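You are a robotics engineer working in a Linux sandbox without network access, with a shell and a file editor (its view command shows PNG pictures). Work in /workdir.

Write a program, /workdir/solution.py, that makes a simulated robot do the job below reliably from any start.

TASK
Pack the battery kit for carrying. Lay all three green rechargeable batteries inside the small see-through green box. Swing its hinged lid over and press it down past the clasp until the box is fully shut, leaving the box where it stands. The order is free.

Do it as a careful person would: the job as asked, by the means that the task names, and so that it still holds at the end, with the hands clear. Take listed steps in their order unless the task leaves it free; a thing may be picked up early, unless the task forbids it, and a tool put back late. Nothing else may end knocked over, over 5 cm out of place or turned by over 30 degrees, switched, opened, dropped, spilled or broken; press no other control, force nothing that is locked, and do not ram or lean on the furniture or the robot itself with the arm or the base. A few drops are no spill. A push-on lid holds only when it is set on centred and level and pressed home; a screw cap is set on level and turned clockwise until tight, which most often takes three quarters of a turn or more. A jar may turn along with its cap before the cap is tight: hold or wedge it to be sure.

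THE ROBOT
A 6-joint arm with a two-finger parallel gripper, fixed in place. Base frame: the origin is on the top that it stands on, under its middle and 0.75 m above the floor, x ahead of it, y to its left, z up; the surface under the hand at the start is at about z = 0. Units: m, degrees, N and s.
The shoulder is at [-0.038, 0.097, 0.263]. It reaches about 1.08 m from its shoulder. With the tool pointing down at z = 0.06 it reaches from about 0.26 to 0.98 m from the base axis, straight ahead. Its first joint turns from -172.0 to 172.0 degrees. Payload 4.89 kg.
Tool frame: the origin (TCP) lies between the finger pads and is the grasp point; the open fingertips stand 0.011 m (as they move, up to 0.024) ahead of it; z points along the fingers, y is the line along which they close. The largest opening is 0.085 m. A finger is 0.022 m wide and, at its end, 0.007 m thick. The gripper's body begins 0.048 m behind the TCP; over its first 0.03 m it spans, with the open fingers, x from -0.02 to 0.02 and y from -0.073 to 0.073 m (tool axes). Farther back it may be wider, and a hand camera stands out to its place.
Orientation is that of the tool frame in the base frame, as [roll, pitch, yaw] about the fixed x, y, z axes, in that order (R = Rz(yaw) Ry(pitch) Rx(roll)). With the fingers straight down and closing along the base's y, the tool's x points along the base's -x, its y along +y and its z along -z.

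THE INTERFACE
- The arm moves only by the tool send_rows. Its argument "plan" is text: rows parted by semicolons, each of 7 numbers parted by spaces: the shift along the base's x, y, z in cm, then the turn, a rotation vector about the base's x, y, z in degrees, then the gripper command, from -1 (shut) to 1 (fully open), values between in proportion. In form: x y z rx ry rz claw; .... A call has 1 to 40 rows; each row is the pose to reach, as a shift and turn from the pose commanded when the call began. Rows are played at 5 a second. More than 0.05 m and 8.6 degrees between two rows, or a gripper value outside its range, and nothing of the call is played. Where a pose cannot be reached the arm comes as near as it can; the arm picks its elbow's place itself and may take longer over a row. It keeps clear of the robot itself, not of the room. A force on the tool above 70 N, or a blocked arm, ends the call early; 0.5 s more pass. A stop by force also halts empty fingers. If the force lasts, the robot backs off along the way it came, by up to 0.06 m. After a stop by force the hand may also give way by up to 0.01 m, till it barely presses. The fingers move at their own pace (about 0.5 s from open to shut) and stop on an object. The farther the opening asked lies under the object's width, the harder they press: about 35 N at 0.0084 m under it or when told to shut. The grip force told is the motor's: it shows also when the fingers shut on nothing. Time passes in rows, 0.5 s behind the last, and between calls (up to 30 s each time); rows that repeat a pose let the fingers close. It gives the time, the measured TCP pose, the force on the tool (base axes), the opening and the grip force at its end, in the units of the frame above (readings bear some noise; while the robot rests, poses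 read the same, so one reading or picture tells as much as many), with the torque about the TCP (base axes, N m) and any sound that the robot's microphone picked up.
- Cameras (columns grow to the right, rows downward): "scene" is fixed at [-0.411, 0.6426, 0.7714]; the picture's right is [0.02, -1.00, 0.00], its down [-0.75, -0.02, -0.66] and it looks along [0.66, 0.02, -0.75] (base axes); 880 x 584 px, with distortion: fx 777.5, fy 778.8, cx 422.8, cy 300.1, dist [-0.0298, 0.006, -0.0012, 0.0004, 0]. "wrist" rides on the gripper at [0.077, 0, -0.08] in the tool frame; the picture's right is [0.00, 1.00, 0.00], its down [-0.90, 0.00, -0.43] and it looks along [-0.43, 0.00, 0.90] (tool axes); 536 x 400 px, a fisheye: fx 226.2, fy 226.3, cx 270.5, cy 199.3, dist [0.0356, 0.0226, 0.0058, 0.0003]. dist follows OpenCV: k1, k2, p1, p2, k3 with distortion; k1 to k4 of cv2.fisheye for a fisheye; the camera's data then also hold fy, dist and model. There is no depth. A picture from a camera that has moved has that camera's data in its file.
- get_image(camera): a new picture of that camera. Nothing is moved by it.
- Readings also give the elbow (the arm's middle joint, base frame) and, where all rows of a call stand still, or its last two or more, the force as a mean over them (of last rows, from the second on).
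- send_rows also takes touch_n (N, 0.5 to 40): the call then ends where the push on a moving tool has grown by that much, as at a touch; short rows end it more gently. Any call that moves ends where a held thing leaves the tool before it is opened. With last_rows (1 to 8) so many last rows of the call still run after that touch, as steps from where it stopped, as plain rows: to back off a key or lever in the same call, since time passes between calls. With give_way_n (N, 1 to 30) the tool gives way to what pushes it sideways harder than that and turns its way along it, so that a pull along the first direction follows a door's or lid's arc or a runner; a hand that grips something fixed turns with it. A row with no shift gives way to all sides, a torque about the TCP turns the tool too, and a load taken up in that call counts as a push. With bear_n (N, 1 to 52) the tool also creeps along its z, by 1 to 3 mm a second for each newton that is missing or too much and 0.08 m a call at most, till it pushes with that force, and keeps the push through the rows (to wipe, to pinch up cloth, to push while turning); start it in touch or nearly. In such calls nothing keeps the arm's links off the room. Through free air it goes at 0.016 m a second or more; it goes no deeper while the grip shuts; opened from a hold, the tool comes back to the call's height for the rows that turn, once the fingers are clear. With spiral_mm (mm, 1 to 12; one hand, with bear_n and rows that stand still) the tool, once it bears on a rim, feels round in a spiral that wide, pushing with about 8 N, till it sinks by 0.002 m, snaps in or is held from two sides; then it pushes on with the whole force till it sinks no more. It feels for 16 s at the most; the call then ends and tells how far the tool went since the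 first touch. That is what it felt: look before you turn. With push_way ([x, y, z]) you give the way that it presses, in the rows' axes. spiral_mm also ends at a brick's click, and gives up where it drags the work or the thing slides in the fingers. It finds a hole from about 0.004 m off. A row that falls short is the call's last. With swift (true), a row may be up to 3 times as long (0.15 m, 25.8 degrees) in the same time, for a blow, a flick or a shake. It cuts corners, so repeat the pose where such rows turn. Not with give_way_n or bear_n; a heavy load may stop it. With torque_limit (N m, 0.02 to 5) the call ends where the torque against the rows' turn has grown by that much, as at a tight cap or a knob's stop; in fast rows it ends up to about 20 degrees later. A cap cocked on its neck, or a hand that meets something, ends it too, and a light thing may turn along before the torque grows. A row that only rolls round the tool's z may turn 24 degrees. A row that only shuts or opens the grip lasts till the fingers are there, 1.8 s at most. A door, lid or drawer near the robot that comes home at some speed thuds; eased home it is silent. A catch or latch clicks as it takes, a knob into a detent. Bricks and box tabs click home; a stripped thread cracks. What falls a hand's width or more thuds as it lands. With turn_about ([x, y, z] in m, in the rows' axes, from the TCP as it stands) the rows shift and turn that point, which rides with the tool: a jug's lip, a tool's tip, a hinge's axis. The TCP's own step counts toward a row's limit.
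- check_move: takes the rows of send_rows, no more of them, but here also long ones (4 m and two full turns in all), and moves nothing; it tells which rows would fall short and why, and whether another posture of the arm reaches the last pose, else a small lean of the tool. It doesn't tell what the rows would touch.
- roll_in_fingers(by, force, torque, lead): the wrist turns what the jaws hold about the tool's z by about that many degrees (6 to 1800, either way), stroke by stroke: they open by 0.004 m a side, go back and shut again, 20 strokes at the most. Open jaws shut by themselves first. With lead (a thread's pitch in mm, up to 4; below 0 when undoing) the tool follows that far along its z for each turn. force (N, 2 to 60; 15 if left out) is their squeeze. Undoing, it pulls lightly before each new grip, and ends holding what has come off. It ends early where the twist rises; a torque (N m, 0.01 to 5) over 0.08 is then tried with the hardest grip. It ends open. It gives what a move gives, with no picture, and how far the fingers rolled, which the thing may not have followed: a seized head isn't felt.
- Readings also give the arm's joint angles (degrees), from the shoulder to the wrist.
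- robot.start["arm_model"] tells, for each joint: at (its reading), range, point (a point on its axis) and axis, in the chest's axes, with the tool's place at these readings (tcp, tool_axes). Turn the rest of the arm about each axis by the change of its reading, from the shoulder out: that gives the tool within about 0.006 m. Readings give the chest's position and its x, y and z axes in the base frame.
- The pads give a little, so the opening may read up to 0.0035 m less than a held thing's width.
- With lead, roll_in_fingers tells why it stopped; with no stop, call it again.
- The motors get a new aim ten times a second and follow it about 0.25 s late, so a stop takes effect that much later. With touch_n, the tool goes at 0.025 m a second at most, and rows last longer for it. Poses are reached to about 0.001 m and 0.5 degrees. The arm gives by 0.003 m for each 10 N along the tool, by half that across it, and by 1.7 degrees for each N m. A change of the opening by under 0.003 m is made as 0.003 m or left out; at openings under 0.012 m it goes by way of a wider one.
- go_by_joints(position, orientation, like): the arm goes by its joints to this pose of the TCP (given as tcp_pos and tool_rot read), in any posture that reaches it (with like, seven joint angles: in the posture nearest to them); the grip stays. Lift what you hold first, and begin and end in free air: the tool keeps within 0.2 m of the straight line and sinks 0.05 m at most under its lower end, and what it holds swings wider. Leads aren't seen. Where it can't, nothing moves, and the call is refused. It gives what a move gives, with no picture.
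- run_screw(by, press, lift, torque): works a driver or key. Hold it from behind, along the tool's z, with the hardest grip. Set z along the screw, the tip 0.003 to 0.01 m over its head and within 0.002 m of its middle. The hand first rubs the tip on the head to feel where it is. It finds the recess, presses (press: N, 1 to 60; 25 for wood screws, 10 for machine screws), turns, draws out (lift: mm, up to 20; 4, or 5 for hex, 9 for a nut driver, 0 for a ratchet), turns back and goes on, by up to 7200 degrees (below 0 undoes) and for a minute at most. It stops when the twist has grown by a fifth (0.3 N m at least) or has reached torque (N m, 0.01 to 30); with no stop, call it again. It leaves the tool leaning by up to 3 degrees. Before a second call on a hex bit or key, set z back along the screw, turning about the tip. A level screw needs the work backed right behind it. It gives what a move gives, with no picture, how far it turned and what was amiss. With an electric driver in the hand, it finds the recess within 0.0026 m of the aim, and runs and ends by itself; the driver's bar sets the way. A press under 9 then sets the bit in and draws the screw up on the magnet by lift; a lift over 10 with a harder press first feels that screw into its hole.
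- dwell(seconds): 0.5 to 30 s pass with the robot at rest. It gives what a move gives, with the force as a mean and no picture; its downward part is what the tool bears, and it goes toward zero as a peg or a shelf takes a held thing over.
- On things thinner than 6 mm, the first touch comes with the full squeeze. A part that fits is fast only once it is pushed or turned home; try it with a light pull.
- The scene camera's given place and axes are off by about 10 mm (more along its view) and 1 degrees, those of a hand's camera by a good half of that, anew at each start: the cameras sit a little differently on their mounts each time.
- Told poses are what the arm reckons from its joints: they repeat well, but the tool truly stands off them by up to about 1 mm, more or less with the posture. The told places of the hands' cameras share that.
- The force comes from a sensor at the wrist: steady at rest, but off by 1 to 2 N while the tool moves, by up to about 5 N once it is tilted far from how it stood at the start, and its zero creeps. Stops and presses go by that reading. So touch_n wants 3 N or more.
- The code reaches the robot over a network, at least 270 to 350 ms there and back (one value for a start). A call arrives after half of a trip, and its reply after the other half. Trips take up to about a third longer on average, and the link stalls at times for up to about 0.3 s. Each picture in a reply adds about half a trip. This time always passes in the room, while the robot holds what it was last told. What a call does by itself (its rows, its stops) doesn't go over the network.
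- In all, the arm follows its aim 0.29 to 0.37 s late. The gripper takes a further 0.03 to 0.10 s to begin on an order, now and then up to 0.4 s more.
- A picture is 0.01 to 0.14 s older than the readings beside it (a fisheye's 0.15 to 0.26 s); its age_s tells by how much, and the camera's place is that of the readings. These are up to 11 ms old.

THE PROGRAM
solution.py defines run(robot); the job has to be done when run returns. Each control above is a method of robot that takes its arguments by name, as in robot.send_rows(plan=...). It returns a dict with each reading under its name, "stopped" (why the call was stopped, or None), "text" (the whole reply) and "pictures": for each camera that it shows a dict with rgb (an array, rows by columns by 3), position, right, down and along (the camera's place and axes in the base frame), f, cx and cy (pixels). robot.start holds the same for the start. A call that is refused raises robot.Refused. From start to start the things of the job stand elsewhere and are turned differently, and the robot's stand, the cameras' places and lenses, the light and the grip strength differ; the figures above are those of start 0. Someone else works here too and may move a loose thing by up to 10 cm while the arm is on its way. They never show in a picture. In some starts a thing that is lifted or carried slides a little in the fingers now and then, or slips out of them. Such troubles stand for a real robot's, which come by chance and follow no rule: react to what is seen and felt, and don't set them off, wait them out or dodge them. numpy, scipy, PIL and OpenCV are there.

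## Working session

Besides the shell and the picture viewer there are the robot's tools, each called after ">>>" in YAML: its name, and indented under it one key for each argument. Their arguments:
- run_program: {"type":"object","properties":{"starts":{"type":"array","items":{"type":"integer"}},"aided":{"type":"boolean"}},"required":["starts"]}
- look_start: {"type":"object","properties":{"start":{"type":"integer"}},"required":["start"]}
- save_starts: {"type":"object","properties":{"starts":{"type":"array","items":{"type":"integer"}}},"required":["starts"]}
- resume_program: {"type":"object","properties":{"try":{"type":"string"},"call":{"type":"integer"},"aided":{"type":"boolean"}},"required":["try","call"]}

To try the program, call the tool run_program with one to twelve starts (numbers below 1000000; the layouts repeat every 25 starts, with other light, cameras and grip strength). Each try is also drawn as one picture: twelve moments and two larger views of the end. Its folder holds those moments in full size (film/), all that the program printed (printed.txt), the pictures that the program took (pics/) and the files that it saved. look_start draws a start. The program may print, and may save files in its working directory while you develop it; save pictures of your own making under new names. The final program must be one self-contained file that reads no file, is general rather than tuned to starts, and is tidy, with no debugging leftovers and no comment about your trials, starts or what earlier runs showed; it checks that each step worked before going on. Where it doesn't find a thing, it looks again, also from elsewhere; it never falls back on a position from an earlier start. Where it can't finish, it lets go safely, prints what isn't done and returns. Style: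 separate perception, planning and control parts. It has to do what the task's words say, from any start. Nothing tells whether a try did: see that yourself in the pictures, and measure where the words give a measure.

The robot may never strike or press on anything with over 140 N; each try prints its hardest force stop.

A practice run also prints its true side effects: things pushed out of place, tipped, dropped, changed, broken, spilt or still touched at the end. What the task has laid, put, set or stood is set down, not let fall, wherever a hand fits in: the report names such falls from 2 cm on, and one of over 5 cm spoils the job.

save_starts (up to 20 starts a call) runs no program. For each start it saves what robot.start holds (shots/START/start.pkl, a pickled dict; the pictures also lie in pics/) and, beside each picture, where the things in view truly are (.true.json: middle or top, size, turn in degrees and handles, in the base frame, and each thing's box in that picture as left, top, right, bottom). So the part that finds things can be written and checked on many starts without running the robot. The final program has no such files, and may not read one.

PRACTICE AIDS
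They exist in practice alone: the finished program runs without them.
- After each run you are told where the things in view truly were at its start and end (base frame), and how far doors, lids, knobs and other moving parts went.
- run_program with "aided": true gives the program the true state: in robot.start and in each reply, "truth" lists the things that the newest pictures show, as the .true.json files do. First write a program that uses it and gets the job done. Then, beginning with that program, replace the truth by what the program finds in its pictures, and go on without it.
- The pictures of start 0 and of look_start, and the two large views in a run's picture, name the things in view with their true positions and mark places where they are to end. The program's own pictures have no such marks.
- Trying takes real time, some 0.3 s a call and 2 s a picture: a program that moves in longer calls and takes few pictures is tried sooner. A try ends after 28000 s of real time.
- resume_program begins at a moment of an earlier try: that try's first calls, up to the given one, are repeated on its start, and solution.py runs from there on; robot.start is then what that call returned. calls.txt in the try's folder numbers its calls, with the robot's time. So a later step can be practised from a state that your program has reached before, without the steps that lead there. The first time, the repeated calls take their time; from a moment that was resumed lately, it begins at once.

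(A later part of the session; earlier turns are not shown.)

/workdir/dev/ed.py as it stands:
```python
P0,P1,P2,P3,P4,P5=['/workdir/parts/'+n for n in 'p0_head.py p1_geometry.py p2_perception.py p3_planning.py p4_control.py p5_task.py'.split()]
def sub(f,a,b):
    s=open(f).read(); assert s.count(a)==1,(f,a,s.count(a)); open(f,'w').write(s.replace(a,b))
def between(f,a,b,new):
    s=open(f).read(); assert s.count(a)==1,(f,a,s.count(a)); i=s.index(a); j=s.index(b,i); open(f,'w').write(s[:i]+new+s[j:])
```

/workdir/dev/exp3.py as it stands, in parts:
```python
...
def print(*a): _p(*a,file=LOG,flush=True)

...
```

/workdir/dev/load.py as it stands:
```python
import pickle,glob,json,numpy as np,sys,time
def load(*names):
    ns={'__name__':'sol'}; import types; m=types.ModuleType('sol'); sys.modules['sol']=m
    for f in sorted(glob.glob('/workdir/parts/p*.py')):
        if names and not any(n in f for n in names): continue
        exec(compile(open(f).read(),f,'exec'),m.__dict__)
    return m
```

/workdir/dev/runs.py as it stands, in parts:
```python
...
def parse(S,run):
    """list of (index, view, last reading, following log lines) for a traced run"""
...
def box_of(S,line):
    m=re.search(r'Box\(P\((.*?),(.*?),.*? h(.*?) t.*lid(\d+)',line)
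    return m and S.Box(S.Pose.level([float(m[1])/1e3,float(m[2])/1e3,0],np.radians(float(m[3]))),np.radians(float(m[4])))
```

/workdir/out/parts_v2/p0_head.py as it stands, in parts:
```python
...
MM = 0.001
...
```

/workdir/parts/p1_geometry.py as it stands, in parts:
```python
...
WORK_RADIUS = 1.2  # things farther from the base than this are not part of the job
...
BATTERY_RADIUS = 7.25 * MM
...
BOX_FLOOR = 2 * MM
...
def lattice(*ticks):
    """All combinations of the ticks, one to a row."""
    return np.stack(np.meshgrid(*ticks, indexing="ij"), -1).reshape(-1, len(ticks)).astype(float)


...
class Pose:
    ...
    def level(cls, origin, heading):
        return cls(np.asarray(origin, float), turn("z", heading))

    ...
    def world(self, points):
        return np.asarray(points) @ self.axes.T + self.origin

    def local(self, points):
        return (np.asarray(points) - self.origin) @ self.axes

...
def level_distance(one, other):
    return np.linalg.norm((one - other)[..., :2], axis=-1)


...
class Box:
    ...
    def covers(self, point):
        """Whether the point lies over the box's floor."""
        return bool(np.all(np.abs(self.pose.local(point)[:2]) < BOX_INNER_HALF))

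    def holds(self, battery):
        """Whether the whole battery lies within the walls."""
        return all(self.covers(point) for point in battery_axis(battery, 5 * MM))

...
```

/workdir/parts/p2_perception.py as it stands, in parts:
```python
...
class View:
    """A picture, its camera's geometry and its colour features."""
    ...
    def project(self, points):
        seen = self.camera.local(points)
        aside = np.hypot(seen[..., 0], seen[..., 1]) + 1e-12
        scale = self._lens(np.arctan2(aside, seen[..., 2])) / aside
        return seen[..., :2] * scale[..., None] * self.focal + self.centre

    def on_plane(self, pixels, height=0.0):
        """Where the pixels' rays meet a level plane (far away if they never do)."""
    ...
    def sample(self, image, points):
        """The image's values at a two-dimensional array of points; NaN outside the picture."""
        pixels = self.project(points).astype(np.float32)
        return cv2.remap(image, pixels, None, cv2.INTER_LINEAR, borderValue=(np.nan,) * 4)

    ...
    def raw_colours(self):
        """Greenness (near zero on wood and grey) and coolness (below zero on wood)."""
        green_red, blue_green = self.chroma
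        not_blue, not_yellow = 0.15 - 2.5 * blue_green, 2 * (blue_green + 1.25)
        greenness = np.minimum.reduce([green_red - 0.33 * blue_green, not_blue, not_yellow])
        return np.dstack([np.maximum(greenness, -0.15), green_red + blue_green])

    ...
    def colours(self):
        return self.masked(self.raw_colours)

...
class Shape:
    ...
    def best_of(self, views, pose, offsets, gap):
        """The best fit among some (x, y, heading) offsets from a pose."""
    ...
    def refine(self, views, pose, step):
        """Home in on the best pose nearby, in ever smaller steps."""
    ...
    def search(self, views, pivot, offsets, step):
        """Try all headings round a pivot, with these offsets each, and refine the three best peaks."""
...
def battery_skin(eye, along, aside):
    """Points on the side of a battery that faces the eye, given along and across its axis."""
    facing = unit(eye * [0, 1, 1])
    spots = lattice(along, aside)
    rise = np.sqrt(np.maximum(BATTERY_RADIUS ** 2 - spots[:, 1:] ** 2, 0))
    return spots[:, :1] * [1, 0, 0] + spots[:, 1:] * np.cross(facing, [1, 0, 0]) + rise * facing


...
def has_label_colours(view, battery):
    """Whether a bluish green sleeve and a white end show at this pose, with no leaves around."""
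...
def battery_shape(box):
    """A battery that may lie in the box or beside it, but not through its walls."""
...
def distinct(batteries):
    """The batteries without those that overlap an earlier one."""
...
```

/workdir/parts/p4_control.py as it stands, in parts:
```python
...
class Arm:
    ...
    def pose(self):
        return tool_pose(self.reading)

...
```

View /workdir/out/a.png

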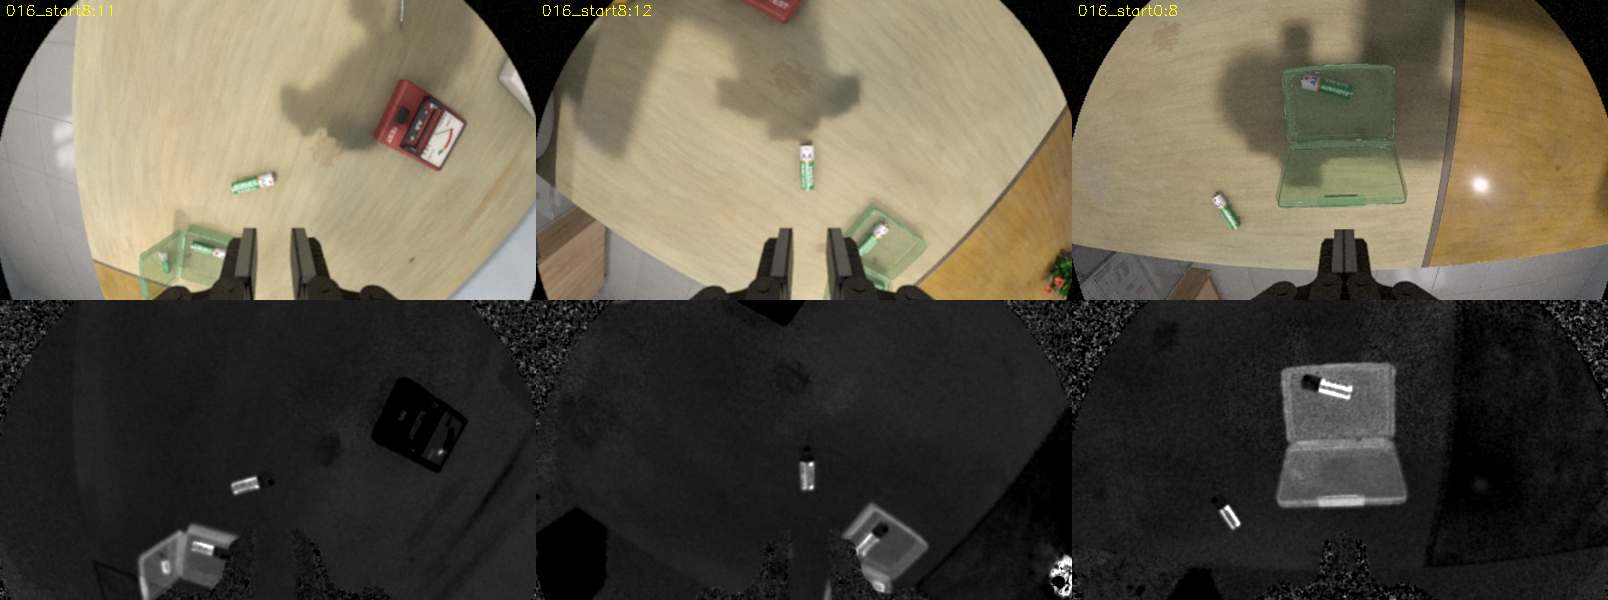

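```bash
cd /workdir && cat > dev/t8.py <<'E'
from load import *; from runs import *
import cv2
S=load(); rows=[]
def bats(line): return [S.Pose.level(np.array(m[:3],float)/1e3,np.radians(float(m[3]))) for m in re.findall(r'P\((.*?),(.*?),(.*?) h(.*?) t',line)]
def feat(v,b,box):
    def mean_of(im,al,asd):
        sk=S.battery_skin(b.local(v.camera.origin),np.multiply(al,1e-3),np.multiply(asd,1e-3)); return np.nan_to_num(v.sample(im,b.world(sk)[None])[0])
    g,c=v.colours[...,0],v.colours[...,1]
    old=cv2.GaussianBlur(((g>.5)&(c>-.03)).astype(np.float32),(0,0),1.5)
    sm=cv2.GaussianBlur(v.raw_colours[...,0],(0,0),1.5); th=sm-cv2.morphologyEx(sm,cv2.MORPH_OPEN,np.ones((25,25)))
    f=S.battery_shape(box).refine([v],b,.001)
    sl=(range(-22,5,3),range(-3,4))
    return [f.quality,*mean_of(v.raw_colours,*sl).mean(0),*mean_of(v.raw_colours,range(12,23,2),range(-3,4)).mean(0),mean_of(old,*sl).max(),mean_of(th,*sl).max(),mean_of(sm,*sl).max(),mean_of(cv2.GaussianBlur(v.raw_colours[...,1],(0,0),1.5),*sl).max()]
out={'hover':[],'inbox':[]}
for run in sorted(glob.glob('runs/009_*')+glob.glob('runs/010_*')+glob.glob('runs/015_*')+glob.glob('runs/016_start[48]')):
    box=None; prev=[]
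    for n,v,last,L in parse(S,run):
        if not v.on_hand or not L: continue
        if 'track_box' in L[0] and box_of(S,L[0]):
            box=box_of(S,L[0])
            if len(L)>1 and 'find_batt' in L[1]: out['inbox']+=[feat(v,b,box) for b in bats(L[1]) if box.holds(b)]
        elif 'find_batt' in L[0]:
            B=bats(L[0]) or prev; prev=B
            out['hover']+=[feat(v,b,box) for b in B if S.level_distance(b.origin,v.camera.origin)<.15 and not(box and box.holds(b))]
np.set_printoptions(precision=2,suppress=True,linewidth=150)
print('quality sleeveG sleeveC endG endC old tophat smoothG smoothC')
for k,R in out.items():
    R=np.array(R); print(k,len(R)); print(np.percentile(R,[0,2,10,50,100],axis=0))
E
python dev/t8.py; cat dev/t_scene.py
```

```text
quality sleeveG sleeveC endG endC old tophat smoothG smoothC
hover 165
[[ 0.53  0.31 -0.07 -0.11 -0.16  0.19  0.41  0.39 -0.02]
 [ 0.58  0.33 -0.03 -0.1  -0.15  0.25  0.43  0.42 -0.01]
 [ 0.63  0.39  0.03 -0.1  -0.09  0.5   0.5   0.51  0.05]
 [ 0.7   0.55  0.12 -0.07 -0.03  0.85  0.71  0.7   0.16]
 [ 0.8   0.86  0.35  0.23  0.09  0.99  1.06  1.05  0.41]]
inbox 267
[[ 0.48  0.43  0.02 -0.1  -0.18  0.81  0.45  0.67  0.07]
 [ 0.52  0.52  0.03 -0.1  -0.13  0.87  0.5   0.73  0.09]
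 [ 0.58  0.56  0.09 -0.09 -0.07  0.91  0.54  0.8   0.16]
 [ 0.65  0.64  0.16 -0.08 -0.02  0.95  0.66  0.88  0.23]
 [ 0.79  0.88  0.32  0.02  0.11  1.    1.03  1.2   0.47]]
from load import *
S=load('p0','p1','p2')
for s in range(40):
    st=pickle.load(open(f'shots/{s}/start.pkl','rb')); T=json.load(open(f'shots/{s}/pics/000_scene.true.json'))['things']
    v=S.View(st['pictures']['scene']); t=time.time()
    box=[t for t in T if t['name']=='green box' and 'top' in t][0]; B=[t for t in T if t['name']=='rechargeable battery']
    f=S.find_box([v]); t1=time.time()
    line=f'{s:2d} '+(f"box q{f.quality:.2f} d{np.linalg.norm(f.pose.origin[:2]-box['top'][:2])*1000:.0f} a{np.degrees(S.wrap(f.pose.heading-np.radians(box['yaw']-90))):.0f}" if f else 'NO BOX')
    for f in S.find_batteries(v):
        b=min(B,key=lambda b:np.linalg.norm(f.pose.origin-b['centre']))
        line+=f" | q{f.quality:.2f} d{np.linalg.norm(f.pose.origin-b['centre'])*1000:.0f} a{np.degrees(S.wrap(f.pose.heading-np.radians(b['yaw']))):.0f}"
    print(line,f'  t {t1-t:.1f} {time.time()-t1:.1f}',flush=True)
```

```bash
cd /workdir/dev && python - <<'E'
from ed import *
between(P2,"def find_batteries(view","def distinct(",'''def green_spots(view):
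    """The places that stand out from their surroundings as a sleeve does, the greenest first."""
    greenness, coolness = cv2.split(cv2.GaussianBlur(view.raw_colours, (0, 0), 1.5))
    contrast = cv2.morphologyEx(greenness, cv2.MORPH_TOPHAT, np.ones((25, 25)))
    rows, columns = np.nonzero((contrast > 0.27) & (coolness > -0.1) & np.isfinite(view.colours[..., 0]))
    order = np.argsort(-(contrast + coolness)[rows, columns])
    spots = view.on_plane(np.column_stack([columns, rows])[order], 1.5 * BATTERY_RADIUS)
    return spots[np.linalg.norm(spots, axis=1) < WORK_RADIUS]


def find_batteries(view, box=None):
    """The poses of the batteries that a view shows, the clearest first."""
    seeds, found = green_spots(view), []
    offsets = lattice(np.arange(-3, 22, 3), np.arange(-6, 7, 2), 0) * MM
    for _ in range(50):
        if not len(seeds):
            break
        inside = box is not None and box.covers(seeds[0])
        pivot = np.append(seeds[0, :2], BATTERY_RADIUS + (BOX_FLOOR if inside else 0))
        fit = battery_shape(box).search([view], pivot, offsets, 2.5 * MM)
        used = np.linalg.norm(seeds - seeds[0], axis=1) < 9 * MM
        if fit.quality > (0.35 if inside else 0.45) and fit.seen > 0.6 and has_label_colours(view, fit.pose):
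            found.append(fit)
            used |= np.all(np.abs(fit.pose.local(seeds)[:, :2]) < [30 * MM, 9 * MM], axis=1)
        seeds = seeds[~used]
    return distinct([fit.pose for fit in sorted(found, key=lambda fit: -fit.quality)])


''')
E
cd .. && cat > dev/t9.py <<'E'
# all candidates of find_batteries with loose colour limits, labelled against the truth
from load import *; from runs import *
from multiprocessing import Pool
S=load()
def bats(line): return [np.array(m[:3],float)/1e3 for m in re.findall(r'P\((.*?),(.*?),(.*?) h(.*?) t',line)]
def cands(v,box):
    C=[]; orig=S.has_label_colours
    def spy(view,b):
        def mean_of(im,al,asd):
            sk=S.battery_skin(b.local(view.camera.origin),np.multiply(al,1e-3),np.multiply(asd,1e-3)); return np.nan_to_num(view.sample(im,b.world(sk)[None])[0]).mean(0)
        f=S.battery_shape(box).best_of([view],b,np.zeros((1,3)),0); ok=orig(view,b)
        C.append((b,[f.quality,*mean_of(view.raw_colours,range(-22,5,3),range(-3,4)),*mean_of(view.raw_colours,range(12,23,2),range(-3,4)),mean_of(view.leafy,range(-40,41,4),[-24,-20,-16,-12,12,16,20,24]),ok])); return ok
    S.has_label_colours=spy; t=time.process_time(); F=S.find_batteries(v,box); S.has_label_colours=orig
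    return C,F,time.process_time()-t
def truth(s): return [np.array(t['centre']) for t in json.load(open(f'shots/{s%25}/pics/000_scene.true.json'))['things'] if t['name']=='rechargeable battery']
def job(run):
    R=[];miss=[];T=[]
    if isinstance(run,int):
        v=S.View(pickle.load(open(f'shots/{run}/start.pkl','rb'))['pictures']['scene']); K=truth(run); C,F,t=cands(v,None)
        near=lambda b:min(S.level_distance(b.origin,k) for k in K)<.05
        return [('scene',near(b),f'{run}',f) for b,f in C if near(b) and any(b is x for x in F) or not near(b)],[f'{run}:scene{sum(map(near,F))}']*int(sum(map(near,F))!=3),[t]
    box=None; P=parse(S,run); K=truth(int(run.split('start')[1]))+[b for *_,L in P for l in L[:2] if 'find_batt' in l for b in bats(l)]
    for n,v,last,L in P:
        if not v.on_hand or not L: continue
        if 'track_box' in L[0] and box_of(S,L[0]): box=box_of(S,L[0]); L=L[1:]
        if not L or 'find_batt' not in L[0]: continue
        C,F,t=cands(v,box); T.append(t); old=bats(L[0])
        for b,f in C:
            true=min(S.level_distance(b.origin,k) for k in (old if box.covers(b.origin) else K)+[np.zeros(3)])<.008
            if not true or any(b is x for x in F) or all(S.level_distance(b.origin,x.origin)>.01 for x in F): R.append(('in' if box.covers(b.origin) else 'out',true,f'{run[5:]}:{n}',f[:-1]+[any(b is x for x in F)]))
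        miss+=[f'{run[5:]}:{n}' for k in old if all(S.level_distance(b.origin,k)>.008 for b in F)]
    return R,miss,T
if __name__=='__main__':
    jobs=list(range(40))+sorted(sum([glob.glob('runs/'+a) for a in sys.argv[1:]],[]))
    res=Pool(4).map(job,jobs); R=sum([r[0] for r in res],[]); np.set_printoptions(precision=2,suppress=True,linewidth=150)
    print('quality sleeveG sleeveC endG endC leaves kept; missed',sum([r[1] for r in res],[]),'time',np.percentile(sum([r[2] for r in res],[]),[50,100]))
    for kind in ('scene','out','in'):
        A=np.array([r[3] for r in R if r[0]==kind and r[1]],float); print(kind,'true',len(A),'kept',A[:,-1].sum(),'\n',np.percentile(A,[0,2,100],axis=0))
        Fa=[r for r in R if r[0]==kind and not r[1]]; print(' false',len(Fa),'kept',sum(r[3][-1] for r in Fa))
        for r in sorted(Fa,key=lambda r:-r[3][0]-r[3][-1]+3*r[3][5])[:6]: print('  ',r[2],np.array(r[3],float))
E
nproc; OMP_NUM_THREADS=1 python dev/t9.py '009_*' '010_*' '015_start1?' '015_start2[024]' '016_start[48]'
```

```text
2
quality sleeveG sleeveC endG endC leaves kept; missed ['015_start17:10', '016_start4:27'] time [0.26 1.79]
scene true 120 kept 120.0 
 [[ 0.6   0.33 -0.01 -0.1  -0.16  0.    1.  ]
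 [ 0.69  0.37 -0.   -0.1  -0.15  0.    1.  ]
 [ 0.88  0.87  0.29  0.01  0.06  0.01  1.  ]]
 false 185 kept 1
   23 [ 0.49  0.36 -0.06  0.14 -0.25  0.05  1.  ]
   3 [ 0.51  0.5  -0.07  0.42 -0.15  0.    0.  ]
   3 [ 0.51  0.5  -0.07  0.42 -0.15  0.    0.  ]
   3 [ 0.51  0.5  -0.08  0.42 -0.15  0.    0.  ]
   3 [ 0.51  0.5  -0.08  0.42 -0.15  0.    0.  ]
   15 [ 0.64  0.69 -0.29 -0.07 -0.59  0.05  0.  ]
out true 351 kept 347.0 
 [[ 0.45  0.3  -0.08 -0.11 -0.21  0.    0.  ]
 [ 0.51  0.33 -0.05 -0.1  -0.16  0.    1.  ]
 [ 0.93  0.9   0.35  0.25  0.09  0.05  1.  ]]
 false 182 kept 1
   015_start18:5 [ 0.51  0.71 -0.05  0.17 -0.16  0.06  1.  ]
   010_start607:16 [ 0.59  0.45 -0.11  0.45 -0.15  0.    0.  ]
   010_start1302:6 [ 0.56  0.66 -0.24 -0.01 -1.13  0.    0.  ]
   009_start127:6 [ 0.57  0.72 -0.15  0.02 -0.91  0.02  0.  ]
   009_start127:6 [ 0.57  0.73 -0.15  0.02 -0.9   0.02  0.  ]
   009_start127:6 [ 0.57  0.72 -0.14  0.02 -0.9   0.02  0.  ]
in true 314 kept 312.0 
 [[ 0.48  0.32 -0.05 -0.1  -0.18  0.    0.  ]
 [ 0.51  0.36  0.02 -0.1  -0.13  0.    1.  ]
 [ 0.79  0.88  0.31  0.12  0.11  0.06  1.  ]]
 false 39 kept 4
   010_start810:11 [ 0.58  0.36 -0.04 -0.07 -0.1   0.    1.  ]
   009_start114:10 [ 0.4   0.59 -0.02  0.08 -0.08  0.    1.  ]
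   009_start133:14 [ 0.57  0.59  0.08 -0.04 -0.06  0.06  1.  ]
   016_start4:21 [ 0.37  0.46 -0.06 -0.02 -0.05  0.    1.  ]
   016_start4:26 [ 0.54  0.6   0.13  0.02 -0.04  0.    0.  ]
   010_start810:15 [ 0.62  0.59  0.04 -0.04 -0.1   0.07  0.  ]
```

```bash
cd /workdir && cat > dev/vd.py <<'E'
# usage: vd.py run:n ... : crops with the present detections drawn
from load import *; from runs import *
import cv2
S=load(); ims=[]
for a in sys.argv[1:]:
    run,k=a.split(':'); box=None
    for n,v,last,L in parse(S,'runs/'+run):
        if L and 'track_box' in L[0] and box_of(S,L[0]): box=box_of(S,L[0])
        if n==int(k): break
    im=cv2.resize(np.clip(255*(v.rgb[:,:,::-1]/255.)**.8,0,255).astype(np.uint8),None,fx=1,fy=1)
    F=S.find_batteries(v,box)
    for b in F:
        p=v.project(b.world([[-.028,-.009,0],[.028,-.009,0],[.028,.009,0],[-.028,.009,0]])); cv2.polylines(im,[p.astype(np.int32)],True,(0,0,255))
    cv2.putText(im,a,(5,15),0,.5,(0,255,255)); ims.append(cv2.resize(im,(536,400))[:290])
    print(a,[(b.origin*1e3).round().tolist()[:2] for b in F],[l.strip()[:130] for l in L[:2] if 'find_batt' in l])
while len(ims)%3: ims.append(ims[0]*0)
cv2.imwrite('out/a.png',np.vstack([np.hstack(ims[i:i+3]) for i in range(0,len(ims),3)]))
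E
python dev/vd.py 010_start810:11 009_start114:10 016_start4:21 015_start18:5 015_start17:10 016_start4:27
```

```text
010_start810:11 [[511.0, -220.0], [633.0, -266.0], [548.0, -277.0]] ['find_batteries -> [P(511.0,-219.7,7.2 h37 t0) P(633.3,-266.5,7.2 h-36 t0)] (0.1s)']
009_start114:10 [[563.0, -9.0], [575.0, -254.0], [568.0, -244.0]] ['find_batteries -> [P(562.9,-8.7,7.2 h99 t0) P(575.3,-253.5,9.3 h-130 t0)] (0.2s)']
016_start4:21 [[691.0, 61.0], [679.0, 147.0]] ['find_batteries -> [P(691.1,61.6,7.2 h-21 t0)] (0.2s)']
015_start18:5 [[675.0, 5.0], [640.0, -279.0], [935.0, -524.0]] ['find_batteries -> [P(674.9,4.7,7.2 h-102 t0) P(640.4,-279.1,7.2 h-59 t0)] (1.2s)']
015_start17:10 [[75.0, -787.0]] ['find_batteries -> [P(74.9,-787.3,7.2 h-26 t0) P(206.7,-582.2,9.3 h179 t0)] (0.2s)']
016_start4:27 [[716.0, 178.0], [694.0, 150.0]] ['find_batteries -> [P(716.2,177.9,7.2 h-179 t0) P(694.1,150.1,9.3 h94 t0) P(682.5,149.7,9.3 h91 t0)] (0.4s)']
```

View /workdir/out/a.png

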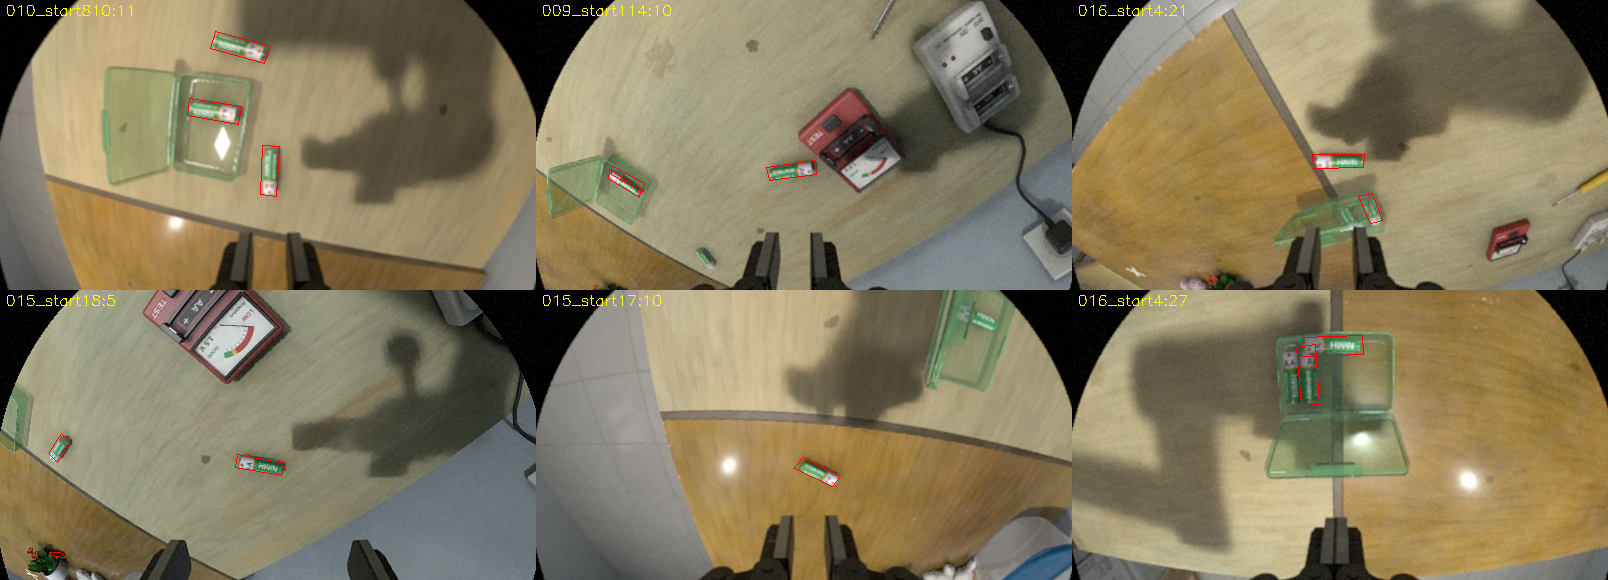

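```bash
cd /workdir && wc -l parts/* && cat build.sh && cat parts/p0_head.py parts/p1_geometry.py
```

```text
   18 parts/p0_head.py
  126 parts/p1_geometry.py
  436 parts/p2_perception.py
  353 parts/p3_planning.py
  146 parts/p4_control.py
  364 parts/p5_task.py
 1443 total
#!/bin/bash
# usage: build.sh [dev files...]
cd /workdir; cat parts/p*.py "$@" > solution.py; python -c "import ast;ast.parse(open('solution.py').read())"; wc -l solution.py
"""Pack three rechargeable batteries into the green box and shut its lid.

The parts, in order: geometry, perception, planning, control, task.
Lengths are in metres and angles in radians; places are in the robot's base frame.
"""
import itertools
from dataclasses import dataclass, replace
from functools import cached_property
from typing import Callable

import cv2
import numpy as np
from scipy.optimize import least_squares
from scipy.spatial.transform import Rotation

MM = 0.001
DEG = np.pi / 180
UP = np.array([0.0, 0.0, 1.0])


# ======================================================================================
# Geometry
# ======================================================================================

WORK_RADIUS = 1.2  # things farther from the base than this are not part of the job

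# A battery's frame lies in its middle, with x along it towards the white end.
BATTERY_COUNT = 3
BATTERY_RADIUS = 7.25 * MM
BATTERY_LENGTH = 50 * MM
SLEEVE = (-24.5 * MM, 6.8 * MM)  # the green part of the label, along x

# The box's frame lies on the table under its middle, with x from the hinge to the clasp.
BOX_HALF = np.array([36.5, 51.5]) * MM
BOX_INNER_HALF = np.array([32, 47.5]) * MM
BOX_CORNER = 6 * MM
BOX_TAPER = 1.5 * MM
BOX_FLOOR = 2 * MM
BOX_RIM = 22.5 * MM
LID_DEPTH = 8.5 * MM
LID_OPEN = 115 * DEG
HINGE = np.array([-36, 0, 22.5]) * MM


def turn(axis, angle):
    """The rotation matrix about the axis "x", "y" or "z" (a stack of them for many angles)."""
    return Rotation.from_rotvec(np.multiply.outer(angle, np.eye(3)["xyz".index(axis)])).as_matrix()


def wrap(angle):
    return (angle + np.pi) % (2 * np.pi) - np.pi


def unit(vector):
    return vector / np.linalg.norm(vector, axis=-1, keepdims=True)


def lattice(*ticks):
    """All combinations of the ticks, one to a row."""
    return np.stack(np.meshgrid(*ticks, indexing="ij"), -1).reshape(-1, len(ticks)).astype(float)


@dataclass(frozen=True, eq=False)
class Pose:
    origin: np.ndarray
    axes: np.ndarray

    @classmethod
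    def level(cls, origin, heading):
        return cls(np.asarray(origin, float), turn("z", heading))

    @classmethod
    def downward(cls, origin, heading):
        """A tool pose with the fingers straight down and the camera on the heading's side."""
        return cls(np.asarray(origin, float), turn("z", heading) @ np.diag([1.0, -1.0, -1.0]))

    @property
    def heading(self):
        return bearing(self.axes[:, 0])

    def world(self, points):
        return np.asarray(points) @ self.axes.T + self.origin

    def local(self, points):
        return (np.asarray(points) - self.origin) @ self.axes

    def moved(self, shift):
        return Pose(self.origin + shift, self.axes)

    def turned(self, axis, angle):
        """The pose turned about one of its own axes."""
        return Pose(self.origin, self.axes @ turn(axis, angle))

    def at_height(self, height):
        return self.moved((height - self.origin[2]) * UP)

    def backed_to(self, height):
        """A tool pose moved along its fingers' line to this height."""
        return self.moved(self.axes[:, 2] * (height - self.origin[2]) / self.axes[2, 2])

    def __matmul__(self, inner):
        return Pose(self.world(inner.origin), self.axes @ inner.axes)

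    def relative(self, other):
        """The other pose as seen from this one."""
        return Pose(self.local(other.origin), self.axes.T @ other.axes)


def level_distance(one, other):
    return np.linalg.norm((one - other)[..., :2], axis=-1)


def bearing(point):
    return np.arctan2(point[1], point[0])


def battery_axis(battery, inset=0.0):
    """Points along a battery's axis, ending that far inside its ends."""
    reach = BATTERY_LENGTH / 2 - inset
    return battery.world(lattice(np.linspace(-reach, reach, 15), 0, 0))


def swung(points, lid_angle):
    """Where points of the shut lid lie when it is open by this angle, in the box's frame."""
    return (np.asarray(points) - HINGE) @ turn("y", -lid_angle).T + HINGE


@dataclass(frozen=True, eq=False)
class Box:
    pose: Pose
    lid_angle: float = LID_OPEN

    def covers(self, point):
        """Whether the point lies over the box's floor."""
        return bool(np.all(np.abs(self.pose.local(point)[:2]) < BOX_INNER_HALF))

    def holds(self, battery):
        """Whether the whole battery lies within the walls."""
        return all(self.covers(point) for point in battery_axis(battery, 5 * MM))

    def facing_like(self, other):
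        """This box, turned round if it faces away from the other; shut, it looks alike from both sides."""
        reverse = self.lid_angle < 30 * DEG and np.cos(self.pose.heading - other.pose.heading) < 0
        return replace(self, pose=self.pose.turned("z", np.pi)) if reverse else self
```

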